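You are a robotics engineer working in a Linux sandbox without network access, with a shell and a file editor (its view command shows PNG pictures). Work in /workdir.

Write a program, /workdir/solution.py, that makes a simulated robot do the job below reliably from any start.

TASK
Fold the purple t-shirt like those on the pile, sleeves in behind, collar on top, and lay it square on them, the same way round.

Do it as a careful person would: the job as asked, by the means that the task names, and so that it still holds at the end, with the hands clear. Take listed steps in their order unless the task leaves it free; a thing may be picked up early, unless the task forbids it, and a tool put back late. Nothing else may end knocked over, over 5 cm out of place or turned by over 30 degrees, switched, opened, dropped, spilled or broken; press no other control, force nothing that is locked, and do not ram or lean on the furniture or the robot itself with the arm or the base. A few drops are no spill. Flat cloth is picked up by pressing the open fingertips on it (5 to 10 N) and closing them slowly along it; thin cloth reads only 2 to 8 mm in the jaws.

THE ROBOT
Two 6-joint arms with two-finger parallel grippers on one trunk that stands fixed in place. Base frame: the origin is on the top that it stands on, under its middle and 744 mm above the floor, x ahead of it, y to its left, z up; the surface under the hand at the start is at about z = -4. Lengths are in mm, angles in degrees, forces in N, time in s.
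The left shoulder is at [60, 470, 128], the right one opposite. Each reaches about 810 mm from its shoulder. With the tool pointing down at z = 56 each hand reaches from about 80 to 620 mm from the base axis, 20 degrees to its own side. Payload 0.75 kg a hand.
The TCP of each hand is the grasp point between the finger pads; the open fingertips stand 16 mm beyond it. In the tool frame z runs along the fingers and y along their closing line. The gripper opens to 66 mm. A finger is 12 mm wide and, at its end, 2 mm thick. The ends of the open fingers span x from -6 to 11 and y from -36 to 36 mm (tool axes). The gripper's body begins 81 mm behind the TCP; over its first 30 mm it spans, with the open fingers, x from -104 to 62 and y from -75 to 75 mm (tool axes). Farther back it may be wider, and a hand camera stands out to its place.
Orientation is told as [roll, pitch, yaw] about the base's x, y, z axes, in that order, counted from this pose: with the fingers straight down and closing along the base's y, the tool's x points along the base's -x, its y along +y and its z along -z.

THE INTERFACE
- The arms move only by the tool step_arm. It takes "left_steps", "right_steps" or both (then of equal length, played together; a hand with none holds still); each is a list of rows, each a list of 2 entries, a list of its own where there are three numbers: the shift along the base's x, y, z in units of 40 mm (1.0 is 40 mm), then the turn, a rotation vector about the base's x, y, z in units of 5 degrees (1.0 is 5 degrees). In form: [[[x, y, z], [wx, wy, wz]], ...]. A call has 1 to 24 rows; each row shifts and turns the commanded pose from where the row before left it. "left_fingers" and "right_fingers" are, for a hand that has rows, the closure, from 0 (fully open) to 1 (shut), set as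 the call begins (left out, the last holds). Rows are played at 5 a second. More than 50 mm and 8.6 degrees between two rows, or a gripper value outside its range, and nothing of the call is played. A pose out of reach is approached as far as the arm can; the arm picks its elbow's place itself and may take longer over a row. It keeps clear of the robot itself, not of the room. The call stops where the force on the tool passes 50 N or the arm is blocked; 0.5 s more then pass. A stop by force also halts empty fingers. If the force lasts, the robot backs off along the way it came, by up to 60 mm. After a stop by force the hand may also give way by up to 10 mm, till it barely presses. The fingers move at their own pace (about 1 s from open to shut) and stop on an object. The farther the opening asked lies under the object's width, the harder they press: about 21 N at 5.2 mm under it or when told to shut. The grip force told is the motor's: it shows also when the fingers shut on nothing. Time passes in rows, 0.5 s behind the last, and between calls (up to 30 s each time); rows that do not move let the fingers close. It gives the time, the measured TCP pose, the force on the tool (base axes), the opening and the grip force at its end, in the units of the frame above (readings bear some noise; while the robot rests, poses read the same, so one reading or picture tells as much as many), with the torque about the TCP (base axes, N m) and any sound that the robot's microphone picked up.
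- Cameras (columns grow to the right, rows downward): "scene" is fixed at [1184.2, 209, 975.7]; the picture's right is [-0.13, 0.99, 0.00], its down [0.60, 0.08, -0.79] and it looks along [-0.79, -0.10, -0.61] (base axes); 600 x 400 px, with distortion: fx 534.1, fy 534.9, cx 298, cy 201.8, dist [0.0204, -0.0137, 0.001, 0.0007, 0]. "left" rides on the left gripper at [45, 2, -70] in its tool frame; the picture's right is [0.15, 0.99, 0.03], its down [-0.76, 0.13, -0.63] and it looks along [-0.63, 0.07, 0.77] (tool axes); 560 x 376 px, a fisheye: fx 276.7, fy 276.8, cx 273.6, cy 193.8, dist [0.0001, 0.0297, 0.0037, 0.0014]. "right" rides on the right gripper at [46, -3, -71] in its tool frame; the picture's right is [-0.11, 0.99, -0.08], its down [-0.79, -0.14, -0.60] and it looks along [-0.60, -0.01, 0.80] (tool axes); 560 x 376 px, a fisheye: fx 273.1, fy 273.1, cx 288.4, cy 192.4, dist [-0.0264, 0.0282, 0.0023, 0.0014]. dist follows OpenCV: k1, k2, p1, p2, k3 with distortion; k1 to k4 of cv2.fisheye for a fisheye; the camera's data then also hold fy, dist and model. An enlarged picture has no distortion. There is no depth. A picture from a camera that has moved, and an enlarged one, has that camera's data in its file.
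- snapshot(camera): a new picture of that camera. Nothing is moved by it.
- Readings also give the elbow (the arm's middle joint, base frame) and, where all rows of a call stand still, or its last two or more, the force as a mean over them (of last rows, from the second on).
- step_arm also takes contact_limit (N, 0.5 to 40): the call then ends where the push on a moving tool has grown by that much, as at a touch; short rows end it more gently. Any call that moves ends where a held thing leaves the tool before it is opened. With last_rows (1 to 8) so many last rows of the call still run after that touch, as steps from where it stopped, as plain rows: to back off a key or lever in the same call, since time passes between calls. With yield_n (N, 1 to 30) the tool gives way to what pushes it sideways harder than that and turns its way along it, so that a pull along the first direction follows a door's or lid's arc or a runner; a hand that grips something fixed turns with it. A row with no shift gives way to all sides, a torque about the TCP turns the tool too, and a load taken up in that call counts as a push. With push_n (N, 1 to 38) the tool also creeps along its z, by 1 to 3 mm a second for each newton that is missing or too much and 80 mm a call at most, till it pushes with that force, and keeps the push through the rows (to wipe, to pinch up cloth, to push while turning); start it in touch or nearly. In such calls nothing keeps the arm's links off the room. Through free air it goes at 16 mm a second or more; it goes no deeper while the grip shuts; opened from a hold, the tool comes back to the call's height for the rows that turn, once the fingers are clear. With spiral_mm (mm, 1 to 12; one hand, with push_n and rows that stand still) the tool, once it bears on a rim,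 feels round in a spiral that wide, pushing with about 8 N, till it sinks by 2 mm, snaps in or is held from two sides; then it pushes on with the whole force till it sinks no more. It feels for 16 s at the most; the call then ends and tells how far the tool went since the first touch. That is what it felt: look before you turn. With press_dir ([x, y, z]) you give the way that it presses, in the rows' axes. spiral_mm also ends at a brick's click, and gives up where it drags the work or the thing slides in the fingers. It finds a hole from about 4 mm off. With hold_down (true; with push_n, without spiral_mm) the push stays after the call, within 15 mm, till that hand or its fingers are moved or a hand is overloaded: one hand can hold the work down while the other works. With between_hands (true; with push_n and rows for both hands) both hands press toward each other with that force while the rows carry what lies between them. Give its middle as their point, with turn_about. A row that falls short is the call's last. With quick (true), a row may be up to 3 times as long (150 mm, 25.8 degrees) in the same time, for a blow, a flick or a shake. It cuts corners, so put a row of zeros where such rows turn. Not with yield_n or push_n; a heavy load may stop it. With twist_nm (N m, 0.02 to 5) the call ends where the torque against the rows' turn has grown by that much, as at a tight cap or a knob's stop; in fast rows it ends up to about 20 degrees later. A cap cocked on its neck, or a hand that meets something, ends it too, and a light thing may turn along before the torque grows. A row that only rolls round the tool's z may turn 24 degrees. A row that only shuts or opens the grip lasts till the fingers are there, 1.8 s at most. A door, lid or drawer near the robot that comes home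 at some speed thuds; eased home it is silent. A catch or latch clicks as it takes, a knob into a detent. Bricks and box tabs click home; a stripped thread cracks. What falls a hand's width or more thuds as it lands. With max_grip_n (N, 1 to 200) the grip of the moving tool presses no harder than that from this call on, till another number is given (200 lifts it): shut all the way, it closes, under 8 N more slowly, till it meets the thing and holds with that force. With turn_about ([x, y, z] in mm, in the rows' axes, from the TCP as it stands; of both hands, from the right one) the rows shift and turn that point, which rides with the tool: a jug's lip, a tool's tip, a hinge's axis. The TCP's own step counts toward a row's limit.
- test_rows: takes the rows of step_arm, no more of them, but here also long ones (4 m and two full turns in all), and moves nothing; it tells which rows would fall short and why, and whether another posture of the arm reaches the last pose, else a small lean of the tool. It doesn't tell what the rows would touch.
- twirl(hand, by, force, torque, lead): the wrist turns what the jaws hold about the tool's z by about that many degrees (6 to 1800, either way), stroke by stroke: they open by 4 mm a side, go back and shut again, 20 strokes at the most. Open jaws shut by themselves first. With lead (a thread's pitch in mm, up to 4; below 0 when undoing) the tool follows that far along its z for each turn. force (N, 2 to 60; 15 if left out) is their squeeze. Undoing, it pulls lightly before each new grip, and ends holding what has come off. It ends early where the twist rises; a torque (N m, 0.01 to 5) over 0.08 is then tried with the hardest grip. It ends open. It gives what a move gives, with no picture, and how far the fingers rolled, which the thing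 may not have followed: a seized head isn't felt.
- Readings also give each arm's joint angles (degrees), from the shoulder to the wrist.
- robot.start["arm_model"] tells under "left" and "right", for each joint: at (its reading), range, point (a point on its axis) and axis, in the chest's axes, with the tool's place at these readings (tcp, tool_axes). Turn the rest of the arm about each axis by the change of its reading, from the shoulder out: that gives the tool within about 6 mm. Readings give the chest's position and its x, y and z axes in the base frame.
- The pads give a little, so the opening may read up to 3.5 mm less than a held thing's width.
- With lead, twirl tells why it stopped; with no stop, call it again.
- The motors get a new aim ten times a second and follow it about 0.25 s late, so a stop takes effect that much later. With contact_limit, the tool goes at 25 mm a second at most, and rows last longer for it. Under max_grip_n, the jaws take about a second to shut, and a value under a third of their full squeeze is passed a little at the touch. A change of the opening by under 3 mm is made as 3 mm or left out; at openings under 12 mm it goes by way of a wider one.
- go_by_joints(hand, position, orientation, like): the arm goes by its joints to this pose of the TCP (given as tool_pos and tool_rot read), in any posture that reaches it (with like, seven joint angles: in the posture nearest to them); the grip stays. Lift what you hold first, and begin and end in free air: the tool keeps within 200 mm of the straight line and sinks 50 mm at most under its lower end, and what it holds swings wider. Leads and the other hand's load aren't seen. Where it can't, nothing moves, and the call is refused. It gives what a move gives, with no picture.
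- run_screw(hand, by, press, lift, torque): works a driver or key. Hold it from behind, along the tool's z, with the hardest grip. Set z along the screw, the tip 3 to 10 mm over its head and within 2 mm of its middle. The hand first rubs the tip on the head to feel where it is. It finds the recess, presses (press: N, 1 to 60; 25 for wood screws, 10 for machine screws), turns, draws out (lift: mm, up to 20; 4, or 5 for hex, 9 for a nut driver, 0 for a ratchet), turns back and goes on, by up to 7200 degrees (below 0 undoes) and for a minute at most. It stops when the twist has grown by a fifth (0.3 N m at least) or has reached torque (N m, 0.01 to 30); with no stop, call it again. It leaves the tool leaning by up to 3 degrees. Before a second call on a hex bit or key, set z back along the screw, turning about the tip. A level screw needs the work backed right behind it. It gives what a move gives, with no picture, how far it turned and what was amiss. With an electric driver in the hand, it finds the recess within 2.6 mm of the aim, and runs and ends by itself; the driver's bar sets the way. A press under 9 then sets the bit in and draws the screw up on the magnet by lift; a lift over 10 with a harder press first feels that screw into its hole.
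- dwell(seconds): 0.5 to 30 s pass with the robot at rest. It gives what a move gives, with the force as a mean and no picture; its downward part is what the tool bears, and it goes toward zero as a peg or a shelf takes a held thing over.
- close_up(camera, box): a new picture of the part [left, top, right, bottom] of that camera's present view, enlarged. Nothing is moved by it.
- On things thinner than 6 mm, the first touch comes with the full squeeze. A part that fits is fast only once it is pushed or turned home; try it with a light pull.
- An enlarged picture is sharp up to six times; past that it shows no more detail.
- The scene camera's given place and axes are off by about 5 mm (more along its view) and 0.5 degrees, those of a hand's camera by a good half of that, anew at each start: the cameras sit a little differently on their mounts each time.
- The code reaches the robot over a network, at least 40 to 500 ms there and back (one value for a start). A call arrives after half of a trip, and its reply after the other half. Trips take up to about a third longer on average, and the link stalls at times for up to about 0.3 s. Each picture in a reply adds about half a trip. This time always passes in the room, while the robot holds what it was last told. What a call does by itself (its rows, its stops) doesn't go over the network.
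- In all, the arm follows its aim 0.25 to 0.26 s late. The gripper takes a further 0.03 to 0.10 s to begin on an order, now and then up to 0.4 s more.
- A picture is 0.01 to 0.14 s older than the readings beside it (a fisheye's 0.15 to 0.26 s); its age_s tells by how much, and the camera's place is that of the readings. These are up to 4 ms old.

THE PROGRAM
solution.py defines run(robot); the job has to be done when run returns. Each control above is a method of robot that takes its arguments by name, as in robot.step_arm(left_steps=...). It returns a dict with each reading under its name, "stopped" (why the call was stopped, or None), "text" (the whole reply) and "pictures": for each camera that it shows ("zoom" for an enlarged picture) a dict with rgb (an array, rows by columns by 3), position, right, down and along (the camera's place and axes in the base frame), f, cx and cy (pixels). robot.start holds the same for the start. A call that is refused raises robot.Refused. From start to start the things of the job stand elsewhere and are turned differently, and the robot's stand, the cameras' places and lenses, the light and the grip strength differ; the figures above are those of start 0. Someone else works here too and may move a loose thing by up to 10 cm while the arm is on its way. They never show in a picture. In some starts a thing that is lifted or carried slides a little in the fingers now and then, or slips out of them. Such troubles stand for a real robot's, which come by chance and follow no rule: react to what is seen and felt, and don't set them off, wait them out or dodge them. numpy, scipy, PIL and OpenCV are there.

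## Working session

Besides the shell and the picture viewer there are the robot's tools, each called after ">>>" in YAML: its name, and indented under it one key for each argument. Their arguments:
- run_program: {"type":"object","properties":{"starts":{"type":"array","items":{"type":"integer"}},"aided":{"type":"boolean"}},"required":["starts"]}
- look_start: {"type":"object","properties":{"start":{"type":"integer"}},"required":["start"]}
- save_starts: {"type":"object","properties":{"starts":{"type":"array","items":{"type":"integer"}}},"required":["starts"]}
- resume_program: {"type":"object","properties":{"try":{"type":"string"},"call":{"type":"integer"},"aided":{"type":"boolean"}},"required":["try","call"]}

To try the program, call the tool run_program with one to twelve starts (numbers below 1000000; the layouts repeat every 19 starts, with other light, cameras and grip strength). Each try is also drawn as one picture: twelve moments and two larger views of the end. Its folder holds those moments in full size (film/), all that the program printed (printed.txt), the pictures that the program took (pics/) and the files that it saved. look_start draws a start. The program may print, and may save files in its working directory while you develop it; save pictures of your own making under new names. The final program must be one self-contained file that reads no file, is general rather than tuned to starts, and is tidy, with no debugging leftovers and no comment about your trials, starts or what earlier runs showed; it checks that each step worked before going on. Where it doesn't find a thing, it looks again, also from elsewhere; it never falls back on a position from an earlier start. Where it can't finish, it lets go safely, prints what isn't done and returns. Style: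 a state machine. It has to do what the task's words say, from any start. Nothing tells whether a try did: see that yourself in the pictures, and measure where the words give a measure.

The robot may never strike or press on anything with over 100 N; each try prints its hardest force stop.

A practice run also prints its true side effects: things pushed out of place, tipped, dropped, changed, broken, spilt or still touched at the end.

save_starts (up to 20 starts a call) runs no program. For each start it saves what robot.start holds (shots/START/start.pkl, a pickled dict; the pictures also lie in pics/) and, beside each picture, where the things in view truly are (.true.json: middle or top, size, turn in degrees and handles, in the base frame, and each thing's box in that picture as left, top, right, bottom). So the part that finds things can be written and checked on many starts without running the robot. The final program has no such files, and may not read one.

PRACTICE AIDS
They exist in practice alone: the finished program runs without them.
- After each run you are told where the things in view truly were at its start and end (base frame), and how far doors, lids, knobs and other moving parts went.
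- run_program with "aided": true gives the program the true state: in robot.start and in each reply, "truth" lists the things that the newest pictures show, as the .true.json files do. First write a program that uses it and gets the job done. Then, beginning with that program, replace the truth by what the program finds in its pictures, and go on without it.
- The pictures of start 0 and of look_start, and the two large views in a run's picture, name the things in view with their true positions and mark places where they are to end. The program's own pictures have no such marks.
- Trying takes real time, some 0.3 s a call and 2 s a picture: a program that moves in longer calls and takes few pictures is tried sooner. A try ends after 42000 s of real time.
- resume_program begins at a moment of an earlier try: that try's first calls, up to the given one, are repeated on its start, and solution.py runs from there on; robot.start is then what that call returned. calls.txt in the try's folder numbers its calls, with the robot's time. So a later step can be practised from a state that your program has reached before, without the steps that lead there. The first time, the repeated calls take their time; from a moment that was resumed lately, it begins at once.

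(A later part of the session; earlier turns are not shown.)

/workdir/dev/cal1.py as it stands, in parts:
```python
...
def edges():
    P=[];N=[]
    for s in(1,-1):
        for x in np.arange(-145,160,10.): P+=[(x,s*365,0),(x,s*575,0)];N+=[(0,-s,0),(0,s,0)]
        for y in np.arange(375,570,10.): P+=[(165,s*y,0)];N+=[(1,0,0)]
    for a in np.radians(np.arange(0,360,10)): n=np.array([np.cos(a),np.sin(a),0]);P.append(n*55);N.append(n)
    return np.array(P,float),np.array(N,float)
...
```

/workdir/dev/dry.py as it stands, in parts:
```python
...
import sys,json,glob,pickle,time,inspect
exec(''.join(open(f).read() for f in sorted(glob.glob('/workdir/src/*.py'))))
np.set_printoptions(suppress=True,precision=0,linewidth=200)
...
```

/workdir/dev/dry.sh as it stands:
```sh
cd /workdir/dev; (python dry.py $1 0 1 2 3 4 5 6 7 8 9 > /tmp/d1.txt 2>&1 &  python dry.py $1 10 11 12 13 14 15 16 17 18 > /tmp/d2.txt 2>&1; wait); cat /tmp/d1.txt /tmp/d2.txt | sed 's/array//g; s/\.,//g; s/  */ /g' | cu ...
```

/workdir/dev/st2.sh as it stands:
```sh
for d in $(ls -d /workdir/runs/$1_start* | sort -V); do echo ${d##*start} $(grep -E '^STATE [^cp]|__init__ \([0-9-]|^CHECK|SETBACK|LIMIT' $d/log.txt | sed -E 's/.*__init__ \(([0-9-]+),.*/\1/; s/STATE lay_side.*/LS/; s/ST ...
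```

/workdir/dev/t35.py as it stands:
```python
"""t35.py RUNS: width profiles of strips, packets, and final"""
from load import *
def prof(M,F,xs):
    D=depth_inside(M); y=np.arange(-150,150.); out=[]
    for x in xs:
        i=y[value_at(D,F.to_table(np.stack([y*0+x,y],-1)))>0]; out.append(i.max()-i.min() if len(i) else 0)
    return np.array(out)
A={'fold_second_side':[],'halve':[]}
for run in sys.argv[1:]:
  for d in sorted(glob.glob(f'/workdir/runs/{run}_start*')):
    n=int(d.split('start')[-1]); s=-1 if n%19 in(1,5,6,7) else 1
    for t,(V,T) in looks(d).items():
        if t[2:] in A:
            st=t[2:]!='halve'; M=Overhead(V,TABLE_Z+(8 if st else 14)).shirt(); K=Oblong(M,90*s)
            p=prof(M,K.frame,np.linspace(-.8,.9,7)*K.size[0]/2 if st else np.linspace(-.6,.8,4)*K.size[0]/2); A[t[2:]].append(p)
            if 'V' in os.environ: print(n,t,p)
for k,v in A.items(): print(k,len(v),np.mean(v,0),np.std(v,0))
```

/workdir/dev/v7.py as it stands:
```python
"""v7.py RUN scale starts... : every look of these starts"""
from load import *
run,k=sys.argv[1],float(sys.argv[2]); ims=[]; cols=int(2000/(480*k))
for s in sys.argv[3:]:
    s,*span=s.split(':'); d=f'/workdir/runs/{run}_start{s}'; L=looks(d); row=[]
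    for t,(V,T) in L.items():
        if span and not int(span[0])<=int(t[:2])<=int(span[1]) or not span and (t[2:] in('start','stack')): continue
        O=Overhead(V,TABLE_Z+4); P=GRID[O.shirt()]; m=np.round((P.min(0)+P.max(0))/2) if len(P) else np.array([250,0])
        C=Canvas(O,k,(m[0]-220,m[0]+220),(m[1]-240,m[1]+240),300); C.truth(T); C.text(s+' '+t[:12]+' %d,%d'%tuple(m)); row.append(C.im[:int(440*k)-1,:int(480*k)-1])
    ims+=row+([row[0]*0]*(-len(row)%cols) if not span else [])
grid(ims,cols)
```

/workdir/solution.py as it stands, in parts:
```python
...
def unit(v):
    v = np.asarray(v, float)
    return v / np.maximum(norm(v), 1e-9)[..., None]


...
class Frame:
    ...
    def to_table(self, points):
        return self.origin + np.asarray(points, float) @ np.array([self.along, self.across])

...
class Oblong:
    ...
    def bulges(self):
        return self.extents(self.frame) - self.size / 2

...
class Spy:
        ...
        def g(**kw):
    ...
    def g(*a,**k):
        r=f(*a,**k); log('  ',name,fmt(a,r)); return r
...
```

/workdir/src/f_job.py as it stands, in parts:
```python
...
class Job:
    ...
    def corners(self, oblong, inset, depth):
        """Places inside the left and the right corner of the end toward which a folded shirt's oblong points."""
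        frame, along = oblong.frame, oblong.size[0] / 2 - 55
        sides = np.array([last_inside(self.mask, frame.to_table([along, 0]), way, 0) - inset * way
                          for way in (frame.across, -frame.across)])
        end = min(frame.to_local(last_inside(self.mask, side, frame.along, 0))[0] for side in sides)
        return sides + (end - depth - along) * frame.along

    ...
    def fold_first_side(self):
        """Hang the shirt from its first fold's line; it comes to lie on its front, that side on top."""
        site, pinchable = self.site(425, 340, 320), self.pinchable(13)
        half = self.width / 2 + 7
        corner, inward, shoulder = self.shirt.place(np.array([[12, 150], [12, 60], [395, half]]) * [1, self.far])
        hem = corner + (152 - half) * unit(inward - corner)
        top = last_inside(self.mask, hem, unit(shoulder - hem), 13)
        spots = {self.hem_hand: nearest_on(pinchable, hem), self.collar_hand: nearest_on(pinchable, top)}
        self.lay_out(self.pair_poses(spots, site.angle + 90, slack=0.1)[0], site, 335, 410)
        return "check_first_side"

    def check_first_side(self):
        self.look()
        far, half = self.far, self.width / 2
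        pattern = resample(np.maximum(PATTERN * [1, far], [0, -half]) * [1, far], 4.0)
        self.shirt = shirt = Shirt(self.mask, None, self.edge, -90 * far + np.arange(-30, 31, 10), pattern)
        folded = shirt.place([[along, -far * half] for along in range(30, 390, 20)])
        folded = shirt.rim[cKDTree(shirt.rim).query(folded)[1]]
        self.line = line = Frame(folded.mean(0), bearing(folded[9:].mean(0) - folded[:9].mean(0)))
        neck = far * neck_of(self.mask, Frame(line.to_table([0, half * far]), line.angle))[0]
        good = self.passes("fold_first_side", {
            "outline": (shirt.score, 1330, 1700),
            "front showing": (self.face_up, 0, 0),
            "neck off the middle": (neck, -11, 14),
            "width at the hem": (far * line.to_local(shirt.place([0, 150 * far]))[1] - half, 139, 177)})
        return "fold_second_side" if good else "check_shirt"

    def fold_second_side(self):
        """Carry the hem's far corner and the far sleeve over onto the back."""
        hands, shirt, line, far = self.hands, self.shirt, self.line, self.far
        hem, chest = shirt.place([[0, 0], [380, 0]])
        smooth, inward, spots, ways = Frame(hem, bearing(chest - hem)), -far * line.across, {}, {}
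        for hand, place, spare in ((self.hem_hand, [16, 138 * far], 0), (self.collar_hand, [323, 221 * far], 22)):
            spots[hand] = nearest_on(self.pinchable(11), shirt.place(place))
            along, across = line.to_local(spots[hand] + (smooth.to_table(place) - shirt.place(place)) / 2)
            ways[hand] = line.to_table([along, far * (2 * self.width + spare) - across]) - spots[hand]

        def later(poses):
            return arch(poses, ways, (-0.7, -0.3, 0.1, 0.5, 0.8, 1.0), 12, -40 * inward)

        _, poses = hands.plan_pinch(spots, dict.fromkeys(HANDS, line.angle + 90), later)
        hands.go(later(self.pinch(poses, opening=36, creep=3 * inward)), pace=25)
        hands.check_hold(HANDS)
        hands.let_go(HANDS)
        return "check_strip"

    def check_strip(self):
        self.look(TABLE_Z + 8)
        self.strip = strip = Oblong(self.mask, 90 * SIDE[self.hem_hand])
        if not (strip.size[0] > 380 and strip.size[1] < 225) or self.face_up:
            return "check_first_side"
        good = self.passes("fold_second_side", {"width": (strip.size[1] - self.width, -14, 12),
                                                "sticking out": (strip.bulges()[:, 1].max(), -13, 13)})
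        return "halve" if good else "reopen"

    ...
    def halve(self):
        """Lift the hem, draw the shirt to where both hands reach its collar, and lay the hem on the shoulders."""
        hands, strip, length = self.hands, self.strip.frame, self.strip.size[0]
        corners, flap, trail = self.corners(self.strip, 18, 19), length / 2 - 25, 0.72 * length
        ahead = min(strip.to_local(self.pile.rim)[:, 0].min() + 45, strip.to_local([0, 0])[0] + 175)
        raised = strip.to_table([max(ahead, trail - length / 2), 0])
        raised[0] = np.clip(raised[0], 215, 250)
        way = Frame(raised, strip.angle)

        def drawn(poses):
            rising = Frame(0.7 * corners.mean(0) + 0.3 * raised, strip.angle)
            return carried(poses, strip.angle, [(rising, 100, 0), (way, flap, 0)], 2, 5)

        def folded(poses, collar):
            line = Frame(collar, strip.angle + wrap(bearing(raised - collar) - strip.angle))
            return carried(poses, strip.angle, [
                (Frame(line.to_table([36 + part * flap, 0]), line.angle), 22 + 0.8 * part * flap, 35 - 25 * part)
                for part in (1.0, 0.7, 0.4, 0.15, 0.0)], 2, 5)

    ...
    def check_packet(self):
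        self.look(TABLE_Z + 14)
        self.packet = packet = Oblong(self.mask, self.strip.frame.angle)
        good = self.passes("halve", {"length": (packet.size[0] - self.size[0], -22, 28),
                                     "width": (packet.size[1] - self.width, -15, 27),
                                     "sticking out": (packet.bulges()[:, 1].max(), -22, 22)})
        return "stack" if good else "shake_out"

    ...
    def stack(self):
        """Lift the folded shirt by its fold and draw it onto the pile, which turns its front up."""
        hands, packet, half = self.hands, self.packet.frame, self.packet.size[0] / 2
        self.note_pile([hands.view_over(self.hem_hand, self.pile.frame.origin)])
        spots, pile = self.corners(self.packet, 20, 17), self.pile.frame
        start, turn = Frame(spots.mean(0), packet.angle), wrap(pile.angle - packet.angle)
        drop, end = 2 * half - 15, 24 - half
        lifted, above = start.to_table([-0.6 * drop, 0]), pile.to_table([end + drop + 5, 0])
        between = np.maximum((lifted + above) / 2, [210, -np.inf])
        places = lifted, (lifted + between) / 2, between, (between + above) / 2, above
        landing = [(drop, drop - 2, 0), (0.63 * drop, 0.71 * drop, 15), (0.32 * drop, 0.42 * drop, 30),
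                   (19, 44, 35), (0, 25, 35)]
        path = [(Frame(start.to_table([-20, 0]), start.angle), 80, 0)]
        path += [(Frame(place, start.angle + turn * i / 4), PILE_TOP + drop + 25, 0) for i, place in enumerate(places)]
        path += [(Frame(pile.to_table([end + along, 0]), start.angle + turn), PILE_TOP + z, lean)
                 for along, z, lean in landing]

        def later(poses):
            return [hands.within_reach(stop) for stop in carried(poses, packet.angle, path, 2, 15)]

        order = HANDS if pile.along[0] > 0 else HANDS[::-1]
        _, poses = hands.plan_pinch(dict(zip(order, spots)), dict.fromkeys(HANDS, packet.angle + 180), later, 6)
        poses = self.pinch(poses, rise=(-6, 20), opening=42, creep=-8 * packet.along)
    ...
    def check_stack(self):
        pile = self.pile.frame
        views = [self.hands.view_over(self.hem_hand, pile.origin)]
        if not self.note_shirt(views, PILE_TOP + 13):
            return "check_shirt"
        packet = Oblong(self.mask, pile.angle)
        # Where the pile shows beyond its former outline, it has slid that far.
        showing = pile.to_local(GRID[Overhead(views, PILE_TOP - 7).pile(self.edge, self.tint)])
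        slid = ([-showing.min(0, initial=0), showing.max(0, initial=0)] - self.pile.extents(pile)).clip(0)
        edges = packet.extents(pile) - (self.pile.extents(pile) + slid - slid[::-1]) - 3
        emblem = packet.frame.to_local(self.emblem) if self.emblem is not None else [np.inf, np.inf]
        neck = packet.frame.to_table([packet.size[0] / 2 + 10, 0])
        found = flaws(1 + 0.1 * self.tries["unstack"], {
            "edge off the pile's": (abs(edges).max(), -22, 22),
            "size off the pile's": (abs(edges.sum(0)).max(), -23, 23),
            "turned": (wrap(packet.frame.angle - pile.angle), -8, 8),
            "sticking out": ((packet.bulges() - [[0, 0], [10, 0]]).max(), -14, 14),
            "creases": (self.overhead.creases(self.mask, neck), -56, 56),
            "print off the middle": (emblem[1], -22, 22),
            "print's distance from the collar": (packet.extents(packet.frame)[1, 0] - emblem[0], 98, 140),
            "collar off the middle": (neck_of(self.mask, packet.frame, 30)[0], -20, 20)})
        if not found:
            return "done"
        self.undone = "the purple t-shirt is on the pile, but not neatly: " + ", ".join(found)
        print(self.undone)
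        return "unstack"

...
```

View /workdir/m.png

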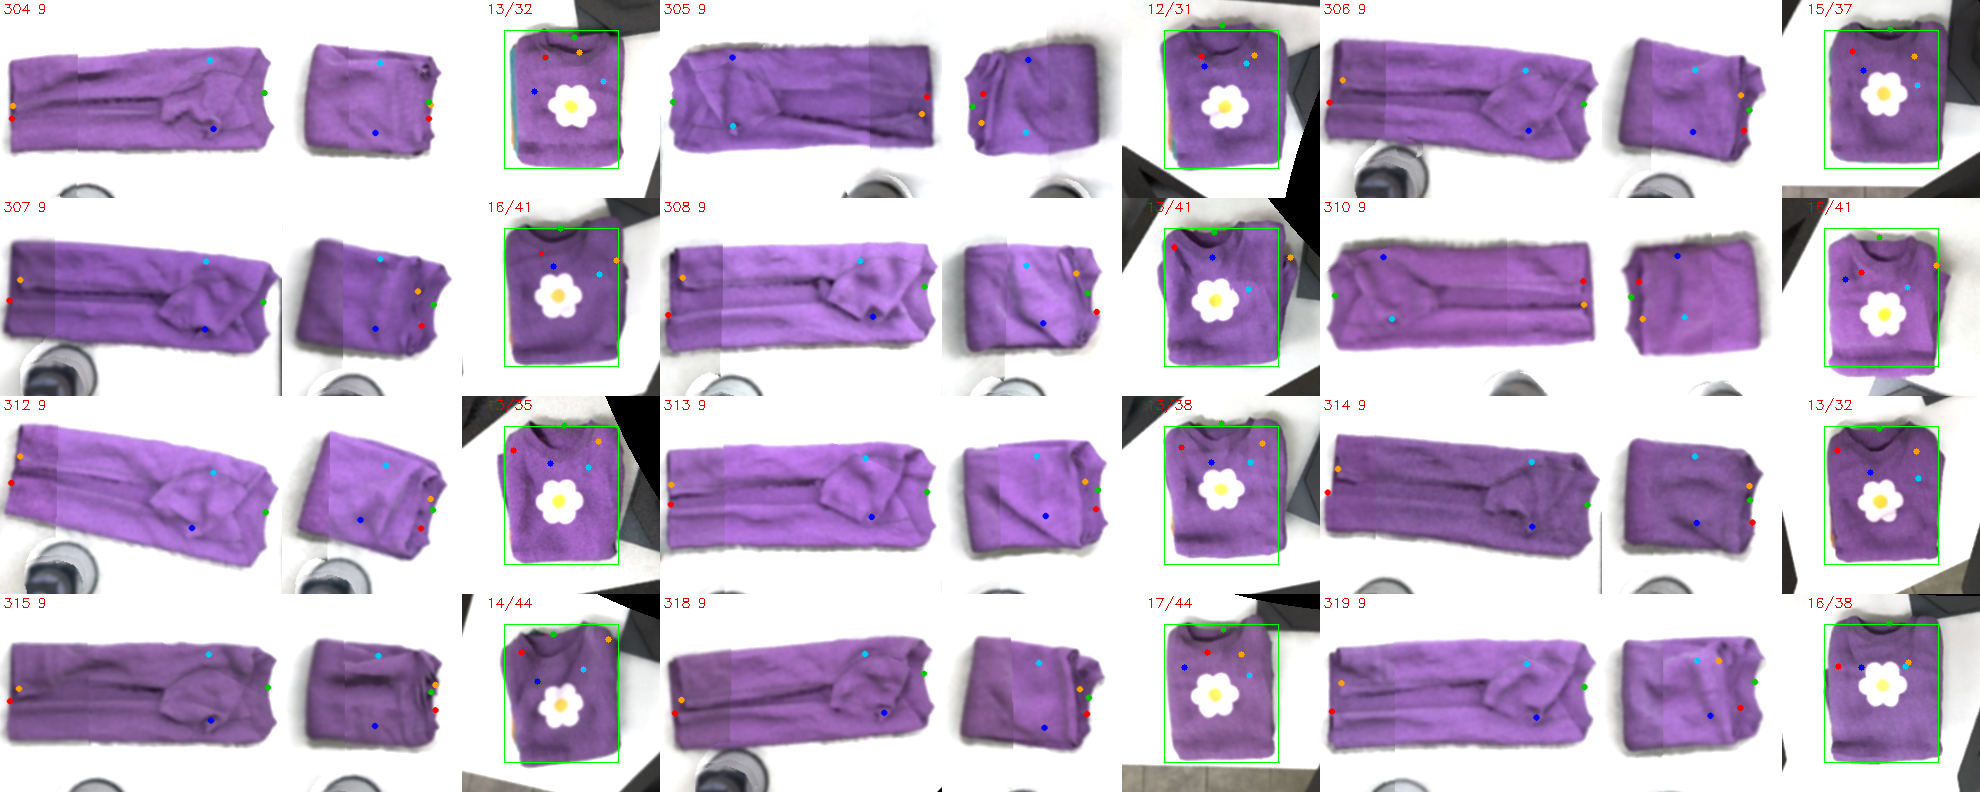

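```bash
cd /workdir; cat dev/dry_seq.py; cp -r src src_v10; python - <<'E'
p='src/f_job.py'; s=open(p).read()
def rep(a,b):
    global s
    assert s.count(a)==1,(a,s.count(a)); s=s.replace(a,b)
rep("hem = corner + (152 - half) * unit(inward - corner)","hem = corner + (155 - half) * unit(inward - corner)")
rep("(self.hem_hand, [16, 138 * far], 0)","(self.hem_hand, [16, 138 * far], -14)")
rep("- half, 139, 177)","- half, 136, 174)")
rep('"width": (strip.size[1] - self.width, -14, 12)','"width": (strip.size[1] - self.width, -19, 8)')
rep('(strip.bulges()[:, 1].max(), -13, 13)','(strip.bulges()[:, 1].max(), -15, 15)')
rep("self.corners(self.strip, 18, 19)","self.corners(self.strip, 16, 19)")
rep("[:, 0].min() + 45,","[:, 0].min() + 36,")
rep("[36 + part * flap, 0]","[29 + part * flap, 0]")
rep('(packet.size[0] - self.size[0], -22, 28)','(packet.size[0] - self.size[0], -22, 22)')
rep('(packet.size[1] - self.width, -15, 27)','(packet.size[1] - self.width, -19, 24)')
rep("self.corners(self.packet, 20, 17)","self.corners(self.packet, 19, 17)")
rep("pile.to_table([end + along, 0])","pile.to_table([end + along, 4])")
rep("slid[::-1]) - 3","slid[::-1]) - 4")
rep("(abs(edges.sum(0)).max(), -23, 23)","(abs(edges.sum(0)).max(), -23, 23)")
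rep("[10, 0]]).max(), -14, 14)","[10, 0]]).max(), -15, 15)")
rep("neck), -56, 56)","neck), -59, 59)")
open(p,'w').write(s)
E
cat > dev/build.py <<'E'
"""build.py eNN [extra dev files]: solution.py with the variant's substitutions"""
import sys,glob
s=''.join(open(f).read() for f in sorted(glob.glob('/workdir/src/*.py')))
e=open(f'/workdir/dev/{sys.argv[1]}.py').read(); g={}; exec(e,g)
for a,b in g.get('SUBS',[]):
    assert s.count(a)==1,(a,s.count(a)); s=s.replace(a,b)
open('/workdir/solution.py','w').write(s+''.join(open(f'/workdir/dev/{n}.py').read() for n in ['dbg','x2']+sys.argv[2:])+e)
E
```

```text
import os
way=SIDE[J.collar_hand]
H.survey(VIEWPOINTS[1])
S=J.site(410,380,340)
F=Frame(S.to_table([138,-way*195]),S.angle+90*way); J.mask=poly(F.to_table(PATTERN)); J.emblem=F.to_table([305,0]); J.face_up=True
assert J.check_shirt()=='fold_first_side'
J.fold_first_side()
S=J.site(425,340,320); F=Frame(S.to_table([85,-way*203]),S.angle+90*way); J.mask=poly(F.to_table(PATTERN))&(S.to_local(GRID)[...,0]>-4); J.face_up=False
assert J.check_first_side()=='fold_second_side'
J.fold_second_side()
J.mask=rect(Frame(S.to_table([80,way*7]),S.angle+90),420,167); assert J.check_strip()=='halve'
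J.reopen(); J.look()
show=lambda t:out.append('      %s '%t+' '.join(str(H.pose(h)) for h in HANDS)) if os.environ.get('V') else 0
_p,_l=H.pinch,H.let_go; seen=[]
H.pinch=lambda *a,**k:(_p(*a,**k),show('pinch'))[0]; H.let_go=lambda *a,**k:(show('letgo'),seen.append((H.pose('left')+H.pose('right'))[:2]/2),_l(*a,**k))
J.halve()
J.mask=rect(Frame(seen[-1]+72*J.strip.frame.along,S.angle+90),208,172); assert J.check_packet()=='stack'; J.stack()
off=J.pile.frame.to_local(seen[-1])
H.view_over(J.hem_hand,J.pile.frame.origin); J.mask=rect(J.pile.frame,220,185); J.unstack(); J.look()
J.mask=rect(Frame([250,way*80],S.angle+90),208,172); J.hang_out(J.collar_hand,np.array([200.,way*150])); H.retire()
print(S.origin,S.angle,off,end=' ')
```

```bash
cd /workdir/dev; sed -i 's/420,167)/420,153)/; s/208,172); assert/204,166); assert/' dry_seq.py; cat > e21.py <<'E'
VARIANT={}
WALL=4200
STARTS=[323,324,326,327,329,330,331,332,335,336,339,340]
SUBS=[("[[13, 138 * side], [378, 138 * side]]","[[13, 138 * side], [VARIANT['ls'][0], VARIANT['ls'][1] * side]]")]
def variant(n):
    i=STARTS.index(n) if n in STARTS else n
    return dict(most=1,ls=[(390,112),(399,92)][i%2])
E
sh dry.sh e21
```

```text
[135. -80.] 0.0 [-78. 4.] 0 t=192 cpu 7
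[135. 110.] 0.0 [-78. 4.] 1
t=190 cpu 8
 pinch<<lambda><pinch<stack [0, 10, 8, 3] {'left': ([280 -49 71 -0 0 6.]), 'right': ([151 -49 71 10 23 10.])}
[ 85. -100.] 0.0 [-78. 4.] 2 t=192 cpu 8
[ 135. -130.] -5.0 [-78. 4.] 3
t=193 cpu 7
 pinch<<lambda><pinch<halve [3, 6, 4, 0] {'left': ([ 171 56 71 -185 4 -0.]), 'right': ([292 46 71 -5 -12 1.])}
[ 135. -120.] 0.0 [-78. 4.] 4
t=191 cpu 7
 pinch<<lambda><pinch<halve [2, 8, 5, 1] {'left': ([153 70 71 -0 24 -0.]), 'right': ([276 70 71 -0 0 0.])}
[135. 120.] 0.0 [-78. 4.] 5
t=192 cpu 7
 pinch<<lambda><pinch<halve [2, 8, 6, 1] {'left': ([277 -70 71 -0 0 0.]), 'right': ([154 -70 71 -0 24 -0.])}
 pinch<<lambda><pinch<stack [2, 7, 5, 0] {'left': ([280 -13 71 -0 -20 6.]), 'right': ([151 -13 71 -0 12 6.])}
[135. 80.] 0.0 [-78. 4.] 6
t=192 cpu 7
 pinch<<lambda><pinch<halve [5, 8, 5, 1] {'left': ([ 154 -110 71 -180 8 -0.]), 'right': ([ 277 -110 71 -0 -8 0.])}
 pinch<<lambda><pinch<stack [3, 12, 8, 4] {'left': ([280 -67 71 -0 12 6.]), 'right': ([151 -67 71 -0 28 6.])}
[135. 80.] 0.0 [-78. 4.] 7
t=193 cpu 7
 pinch<<lambda><pinch<halve [4, 8, 5, 1] {'left': ([ 154 -110 71 -180 8 -0.]), 'right': ([ 277 -110 71 -0 -8 0.])}
 pinch<<lambda><pinch<stack [3, 12, 8, 4] {'left': ([280 -67 71 -0 12 6.]), 'right': ([151 -67 71 -0 28 6.])}
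 stack [0, 0, 0, 0, 0, 0, 0, 0, 0, 0, 0, 0, 7, 14] {'left': ([ 200 -313 62 124 -0 -74.]), 'right': ([ 274 -423 62 124 16 28.])}
 let_go<<lambda><stack [11, 4] {'left': ([ 200 -313 72 124 -0 -74.]), 'right': ([ 274 -423 71 124 16 28.])}
[ 75. -120.] -5.0 [-77. 4.] 8 t=194 cpu 7
[ 145. -130.] 0.0 [-78. 4.] 9 t=193 cpu 7
[ 125. -130.] -5.0 [-78. 4.] 10 t=193 cpu 7
[135. -80.] 0.0 [-78. 4.] 11 t=192 cpu 7
[ 75. -110.] -5.0 [-78. 4.] 12 t=192 cpu 7
[ 135. -100.] 0.0 [-78. 4.] 13 t=191 cpu 8
[ 95. -80.] 0.0 [-78. 4.] 14 t=191 cpu 7
[135. -80.] 0.0 [-78. 4.] 15 t=191 cpu 7
[135. -80.] 0.0 [-78. 4.] 16 t=192 cpu 7
[ 105. -100.] 0.0 [-78. 4.] 17 t=192 cpu 7
[ 145. -130.] -5.0 [-78. 4.] 18
t=193 cpu 7
 pinch<<lambda><pinch<halve [3, 6, 4, 0] {'left': ([ 181 56 71 -185 8 -1.]), 'right': ([302 46 71 -5 -8 1.])}
```

```bash
cd /workdir/dev; python build.py e21
```

```text
(no output)
```

>>> run_program:
  starts: [323,324,326,327,329,330,331,332,335,336,339,340]
  aided: true

```text
start 323: the program ran to its end; ended at 258 s after 195 calls; force stops 0; side effects: none; picture: runs/037_start323/film.png
truly, at the start (base frame, mm): purple t-shirt middle [264.0, -166.0, 21.0], its own corners (two of the hem, then the upper outer ends) [[248.0, -156.0, -3.0], [271.0, -219.0, -3.0], [286.0, -258.0, 1.0], [213.0, -81.0, -4.0]], the middle of its top edge [243.0, -279.0, -3.0], 24% lying open; folded t-shirt middle [264.0, 314.0, 27.0], turned 81.0 degrees; folded t-shirt middle [255.0, 316.0, 6.0], turned 78.0 degrees
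truly, at the end (base frame, mm): purple t-shirt middle [274.0, 317.0, 50.0], its own corners (two of the hem, then the upper outer ends) [[188.0, 279.0, 46.0], [194.0, 393.0, 39.0], [215.0, 286.0, 46.0], [241.0, 364.0, 56.0]], the middle of its top edge [158.0, 330.0, 39.0], 27% lying open; folded t-shirt middle [265.0, 314.0, 27.0], turned 81.0 degrees; folded t-shirt middle [255.0, 316.0, 6.0], turned 78.0 degrees
Done: the purple t-shirt lies folded on the pile.

start 324: the program ran to its end; ended at 429 s after 316 calls; force stops 0; side effects: none; picture: runs/037_start324/film.png
truly, at the start (base frame, mm): purple t-shirt middle [240.0, 282.0, 19.0], its own corners (two of the hem, then the upper outer ends) [[258.0, 274.0, -6.0], [227.0, 334.0, -6.0], [208.0, 371.0, -2.0], [301.0, 204.0, -6.0]], the middle of its top edge [247.0, 397.0, -6.0], 24% lying open; folded t-shirt middle [141.0, -242.0, 24.0], turned -113.0 degrees; folded t-shirt middle [150.0, -242.0, 3.0], turned -116.0 degrees
truly, at the end (base frame, mm): purple t-shirt middle [192.0, 131.0, 4.0], its own corners (two of the hem, then the upper outer ends) [[136.0, -97.0, -3.0], [323.0, 29.0, -5.0], [138.0, 182.0, 33.0], [347.0, 119.0, -6.0]], the middle of its top edge [184.0, 299.0, -5.0], 48% lying open; folded t-shirt middle [141.0, -242.0, 24.0], turned -113.0 degrees; folded t-shirt middle [150.0, -242.0, 3.0], turned -116.0 degrees
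Not done: the purple t-shirt is not folded and not on the pile (wall).

start 326: the program ran to its end; ended at 352 s after 237 calls; force stops 0; side effects: none; picture: runs/037_start326/film.png
truly, at the start (base frame, mm): purple t-shirt middle [229.0, -240.0, 21.0], its own corners (two of the hem, then the upper outer ends) [[213.0, -229.0, -3.0], [234.0, -293.0, -3.0], [247.0, -333.0, 1.0], [180.0, -154.0, -4.0]], the middle of its top edge [205.0, -352.0, -3.0], 24% lying open; folded t-shirt middle [250.0, 224.0, 27.0], turned 71.0 degrees; folded t-shirt middle [240.0, 225.0, 6.0], turned 68.0 degrees
truly, at the end (base frame, mm): purple t-shirt middle [258.0, 216.0, 56.0], its own corners (two of the hem, then the upper outer ends) [[194.0, 213.0, 57.0], [206.0, 258.0, 42.0], [220.0, 188.0, 50.0], [192.0, 253.0, 63.0]], the middle of its top edge [150.0, 258.0, 39.0], 26% lying open; folded t-shirt middle [250.0, 224.0, 27.0], turned 71.0 degrees; folded t-shirt middle [240.0, 225.0, 6.0], turned 68.0 degrees
Done: the purple t-shirt lies folded on the pile.

start 327: the program ran to its end; ended at 450 s after 311 calls; force stops 0; side effects: none; picture: runs/037_start327/film.png
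truly, at the start (base frame, mm): purple t-shirt middle [282.0, -137.0, 21.0], its own corners (two of the hem, then the upper outer ends) [[267.0, -125.0, -4.0], [283.0, -190.0, -4.0], [293.0, -231.0, 0.0], [239.0, -47.0, -4.0]], the middle of its top edge [249.0, -247.0, -4.0], 24% lying open; folded t-shirt middle [183.0, 228.0, 26.0], turned 95.0 degrees; folded t-shirt middle [171.0, 220.0, 5.0], turned 93.0 degrees
truly, at the end (base frame, mm): purple t-shirt middle [185.0, -168.0, 6.0], its own corners (two of the hem, then the upper outer ends) [[135.0, -223.0, 16.0], [172.0, -22.0, 27.0], [238.0, -189.0, 6.0], [343.0, -199.0, -4.0]], the middle of its top edge [200.0, -319.0, -3.0], 38% lying open; folded t-shirt middle [183.0, 231.0, 26.0], turned 95.0 degrees; folded t-shirt middle [171.0, 222.0, 5.0], turned 92.0 degrees
Not done: the purple t-shirt is not folded and not on the pile (wall).

start 329: the program ran to its end; ended at 350 s after 272 calls; force stops 0; side effects: none; picture: runs/037_start329/film.png
truly, at the start (base frame, mm): purple t-shirt middle [210.0, 207.0, 23.0], its own corners (two of the hem, then the upper outer ends) [[228.0, 201.0, -2.0], [192.0, 257.0, -2.0], [169.0, 292.0, 2.0], [279.0, 136.0, -2.0]], the middle of its top edge [206.0, 322.0, -2.0], 24% lying open; folded t-shirt middle [288.0, -322.0, 28.0], turned -68.0 degrees; folded t-shirt middle [296.0, -309.0, 7.0], turned -71.0 degrees
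truly, at the end (base frame, mm): purple t-shirt middle [268.0, -319.0, 53.0], its own corners (two of the hem, then the upper outer ends) [[288.0, -235.0, 48.0], [349.0, -370.0, 42.0], [321.0, -260.0, 60.0], [341.0, -306.0, 43.0]], the middle of its top edge [376.0, -270.0, 40.0], 28% lying open; folded t-shirt middle [288.0, -322.0, 28.0], turned -68.0 degrees; folded t-shirt middle [296.0, -309.0, 7.0], turned -71.0 degrees
Done: the purple t-shirt lies folded on the pile.

start 330: the program ran to its end; ended at 256 s after 174 calls; force stops 0; side effects: none; picture: runs/037_start330/film.png
truly, at the start (base frame, mm): purple t-shirt middle [225.0, 194.0, 24.0], its own corners (two of the hem, then the upper outer ends) [[244.0, 190.0, 0.0], [202.0, 243.0, 0.0], [176.0, 275.0, 4.0], [300.0, 130.0, 0.0]], the middle of its top edge [210.0, 308.0, 0.0], 24% lying open; folded t-shirt middle [309.0, -325.0, 30.0], turned -56.0 degrees; folded t-shirt middle [315.0, -320.0, 9.0], turned -59.0 degrees
truly, at the end (base frame, mm): purple t-shirt middle [294.0, -327.0, 54.0], its own corners (two of the hem, then the upper outer ends) [[301.0, -236.0, 50.0], [389.0, -340.0, 58.0], [299.0, -262.0, 65.0], [357.0, -323.0, 48.0]], the middle of its top edge [405.0, -275.0, 44.0], 30% lying open; folded t-shirt middle [309.0, -325.0, 30.0], turned -56.0 degrees; folded t-shirt middle [315.0, -320.0, 9.0], turned -59.0 degrees
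Done: the purple t-shirt lies folded on the pile.

start 331: the program ran to its end; ended at 252 s after 184 calls; force stops 0; side effects: none; picture: runs/037_start331/film.png
truly, at the start (base frame, mm): purple t-shirt middle [112.0, -152.0, 25.0], its own corners (two of the hem, then the upper outer ends) [[99.0, -138.0, 0.0], [105.0, -205.0, 1.0], [109.0, -247.0, 5.0], [85.0, -57.0, 0.0]], the middle of its top edge [62.0, -256.0, 1.0], 24% lying open; folded t-shirt middle [123.0, 239.0, 30.0], turned 107.0 degrees; folded t-shirt middle [114.0, 233.0, 9.0], turned 104.0 degrees
truly, at the end (base frame, mm): purple t-shirt middle [128.0, 239.0, 57.0], its own corners (two of the hem, then the upper outer ends) [[65.0, 180.0, 53.0], [53.0, 264.0, 53.0], [92.0, 186.0, 55.0], [93.0, 273.0, 73.0]], the middle of its top edge [22.0, 209.0, 43.0], 27% lying open; folded t-shirt middle [123.0, 240.0, 30.0], turned 107.0 degrees; folded t-shirt middle [114.0, 233.0, 9.0], turned 104.0 degrees
Done: the purple t-shirt lies folded on the pile.

start 332: the program ran to its end; ended at 511 s after 328 calls; force stops 0; side effects: none; picture: runs/037_start332/film.png
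truly, at the start (base frame, mm): purple t-shirt middle [216.0, -266.0, 16.0], its own corners (two of the hem, then the upper outer ends) [[198.0, -259.0, -9.0], [231.0, -317.0, -8.0], [252.0, -354.0, -4.0], [152.0, -191.0, -9.0]], the middle of its top edge [214.0, -381.0, -8.0], 24% lying open; folded t-shirt middle [168.0, 229.0, 21.0], turned 113.0 degrees; folded t-shirt middle [159.0, 217.0, 0.0], turned 110.0 degrees
truly, at the end (base frame, mm): purple t-shirt middle [219.0, -163.0, -3.0], its own corners (two of the hem, then the upper outer ends) [[286.0, -77.0, -6.0], [55.0, 25.0, -7.0], [244.0, -224.0, 2.0], [410.0, -243.0, -7.0]], the middle of its top edge [190.0, -361.0, -8.0], 66% lying open; folded t-shirt middle [168.0, 229.0, 21.0], turned 113.0 degrees; folded t-shirt middle [160.0, 217.0, 0.0], turned 110.0 degrees
Not done: the purple t-shirt is not folded and not on the pile (wall).

start 335: the program ran to its end; ended at 498 s after 329 calls; force stops 1, the hardest at 60 N; side effects: none; picture: runs/037_start335/film.png
truly, at the start (base frame, mm): purple t-shirt middle [118.0, -214.0, 17.0], its own corners (two of the hem, then the upper outer ends) [[99.0, -213.0, -7.0], [150.0, -256.0, -7.0], [183.0, -283.0, -3.0], [31.0, -166.0, -8.0]], the middle of its top edge [157.0, -322.0, -7.0], 24% lying open; folded t-shirt middle [115.0, 228.0, 23.0], turned 95.0 degrees; folded t-shirt middle [103.0, 221.0, 2.0], turned 92.0 degrees
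truly, at the end (base frame, mm): purple t-shirt middle [224.0, -104.0, 0.0], its own corners (two of the hem, then the upper outer ends) [[136.0, 130.0, 16.0], [389.0, 33.0, 0.0], [304.0, -308.0, -1.0], [285.0, -89.0, -7.0]], the middle of its top edge [142.0, -267.0, -7.0], 57% lying open; folded t-shirt middle [110.0, 234.0, 23.0], turned 92.0 degrees; folded t-shirt middle [101.0, 229.0, 2.0], turned 89.0 degrees
Not done: the purple t-shirt is not folded and not on the pile (wall).

start 336: the program ran to its end; ended at 467 s after 313 calls; force stops 0; side effects: none; picture: runs/037_start336/film.png
truly, at the start (base frame, mm): purple t-shirt middle [260.0, -225.0, 25.0], its own corners (two of the hem, then the upper outer ends) [[241.0, -225.0, 1.0], [292.0, -268.0, 1.0], [325.0, -295.0, 5.0], [174.0, -178.0, 1.0]], the middle of its top edge [299.0, -334.0, 1.0], 24% lying open; folded t-shirt middle [210.0, 253.0, 31.0], turned 87.0 degrees; folded t-shirt middle [200.0, 255.0, 10.0], turned 84.0 degrees
truly, at the end (base frame, mm): purple t-shirt middle [208.0, -141.0, 7.0], its own corners (two of the hem, then the upper outer ends) [[86.0, -164.0, 5.0], [116.0, 75.0, 20.0], [261.0, -193.0, 9.0], [428.0, -188.0, 1.0]], the middle of its top edge [207.0, -313.0, 2.0], 51% lying open; folded t-shirt middle [210.0, 253.0, 31.0], turned 87.0 degrees; folded t-shirt middle [200.0, 255.0, 10.0], turned 84.0 degrees
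Not done: the purple t-shirt is not folded and not on the pile (wall).

start 339: the program ran to its end; ended at 266 s after 192 calls; force stops 0; side effects: none; picture: runs/037_start339/film.png
truly, at the start (base frame, mm): purple t-shirt middle [259.0, -211.0, 24.0], its own corners (two of the hem, then the upper outer ends) [[243.0, -201.0, 0.0], [266.0, -264.0, 0.0], [281.0, -304.0, 4.0], [207.0, -127.0, 0.0]], the middle of its top edge [238.0, -324.0, 0.0], 24% lying open; folded t-shirt middle [274.0, 293.0, 30.0], turned 110.0 degrees; folded t-shirt middle [265.0, 285.0, 9.0], turned 108.0 degrees
truly, at the end (base frame, mm): purple t-shirt middle [282.0, 295.0, 53.0], its own corners (two of the hem, then the upper outer ends) [[220.0, 224.0, 51.0], [180.0, 296.0, 44.0], [265.0, 243.0, 50.0], [224.0, 305.0, 62.0]], the middle of its top edge [184.0, 238.0, 42.0], 27% lying open; folded t-shirt middle [274.0, 293.0, 30.0], turned 110.0 degrees; folded t-shirt middle [265.0, 285.0, 9.0], turned 108.0 degrees
Done: the purple t-shirt lies folded on the pile.

start 340: the program ran to its end; ended at 283 s after 190 calls; force stops 0; side effects: none; picture: runs/037_start340/film.png
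truly, at the start (base frame, mm): purple t-shirt middle [195.0, -241.0, 24.0], its own corners (two of the hem, then the upper outer ends) [[176.0, -241.0, 0.0], [228.0, -284.0, 0.0], [261.0, -310.0, 4.0], [107.0, -195.0, -1.0]], the middle of its top edge [235.0, -349.0, 0.0], 24% lying open; folded t-shirt middle [212.0, 264.0, 30.0], turned 107.0 degrees; folded t-shirt middle [203.0, 251.0, 8.0], turned 105.0 degrees
truly, at the end (base frame, mm): purple t-shirt middle [222.0, 264.0, 53.0], its own corners (two of the hem, then the upper outer ends) [[179.0, 167.0, 41.0], [136.0, 276.0, 48.0], [197.0, 208.0, 53.0], [174.0, 307.0, 60.0]], the middle of its top edge [106.0, 223.0, 41.0], 28% lying open; folded t-shirt middle [212.0, 264.0, 30.0], turned 107.0 degrees; folded t-shirt middle [203.0, 251.0, 8.0], turned 105.0 degrees
Done: the purple t-shirt lies folded on the pile.
```

```bash
cd /workdir/dev; sh st2.sh 037; python t31.py 037; python t35.py 037; python v7.py 037 0.42 324:3:13 327:3:13 332:3:13 335:3:13 336:3:12
```

```text
323 SP 859 LS 1204 LS 1298 F1 1479 n9 w161 F2 w-6 s9 halve l-1 w7 s4 stack e9 s10 t1 s4 c55 p4 p124 c3
324 SP 678 LS 1077 LS 1064 LS 1153 LS 1223 LS 1250 LS 1217 LS 1220 LS shake_out SP LIMIT check_shirt
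326 SP 920 LS 1325 LS 1265 LS 1295 LS 1167 F1 1410 n-3 w153 F2 w-8 s7 halve l1 w-4 s6 stack e9 s9 t6 s8 c53 p-7 p132 c15
327 SP 1105 LS 1294 LS 1263 LS 1257 LS 1256 LS 1265 LS 1219 LS 1249 LS shake_out SP 592 LS LIMIT check_shirt
329 SP 1077 LS 1106 LS 1230 LS 1180 F1 1239 n-6 w183 BAD 1080 LS 1164 F1 1310 n-0 w166 F2 w-5 s10 halve l-6 w1 s7 stack e11 s13 t-2 s8 c65 p-17 p126 c3 BAD
330 SP 979 LS 1253 F1 1378 n-6 w154 F2 w1 s7 halve l8 w4 s4 stack e15 s17 t-0 s10 c57 p-9 p140 c-21 BAD
331 SP 871 LS 1039 LS 1231 F1 1435 n3 w168 F2 w-5 s5 halve l-0 w-1 s3 stack e12 s11 t-2 s5 c33 p10 p125 c9
332 SP 1076 LS 1208 LS 1225 LS 1305 LS 1189 LS 1258 LS 1192 LS 1219 LS shake_out SP 953 LS LIMIT check_shirt
335 SP 722 LS 874 LS 1088 LS 1159 LS 1105 LS lay_sideways: the left hand holds no cloth recover 935 SH 628 LS lay_sideways: the left hand holds no cloth recover 634 LS 855 LS shake_out shake_out: stopped in row 4 (left hand): the force on the tool passed its limit at 60 N (the readings are from after the stop) recover shake_out SP LIMIT check_shirt
336 SP 1116 LS 1057 LS 1235 LS 1309 LS 1290 LS 1271 LS 1245 LS 1263 LS shake_out SP 847 LS LIMIT check_shirt
339 SP 889 LS 1116 LS 1158 F1 1450 n-9 w161 F2 w-2 s6 halve l0 w6 s4 stack e9 s8 t4 s4 c44 p1 p131 c6
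340 SP 1028 LS 1056 LS 1237 F1 1420 n6 w164 F2 w-4 s7 halve l3 w1 s3 stack e13 s17 t2 s9 c45 p6 p131 c-3
037_start323 L 0 dir  171 end None bias [ 0. -4.] 0 drag [-1. -0.] fold  -1 collar   2 right   1 left  -3 mid [-8. -4.] neck [108.   1.] h 12/35 pz 27.0 None
037_start326 L 3 dir  161 end None bias [1. 1.] 1 drag [0. 0.] fold   2 collar   2 right  -6 left  10 mid [-10.   5.] neck [106.   0.] h 18/45 pz 27.0 None
037_start329 L 6 dir   22 end None bias [-6. -3.] -0 drag [0. 0.] fold   6 collar  -4 right   0 left  10 mid [-17.  10.] neck [101.  15.] h 14/43 pz 28.0 None
037_start330 L 7 dir   34 end None bias [5. 1.] -0 drag [0. 0.] fold   5 collar   6 right   0 left  14 mid [-14.   7.] neck [108. -12.] h 13/39 pz 30.0 None
037_start331 L 8 dir -163 end None bias [-3.  0.] 2 drag [0. 0.] fold  -1 collar   7 right  -3 left   3 mid [-4.  2.] neck [106.   0.] h 16/39 pz 30.0 None
037_start339 L16 dir -160 end None bias [2. 0.] 2 drag [0. 0.] fold   0 collar   0 right  -2 left  11 mid [-8.  1.] neck [103.  21.] h 12/34 pz 30.0 None
037_start340 L17 dir -163 end None bias [1. 0.] 1 drag [0. 0.] fold   6 collar  10 right  -6 left  13 mid [-10.   3.] neck [113.   8.] h 12/34 pz 30.0 None
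fold_second_side 7 [167.9 170.6 167.7 163.6 162.3 157.1 153.7] [ 4.5  5.6  4.4  5.9  6.  11.7 10.1]
halve 7 [167.6 170.6 172.6 173.9] [5.6 5.  5.5 4.8]
```

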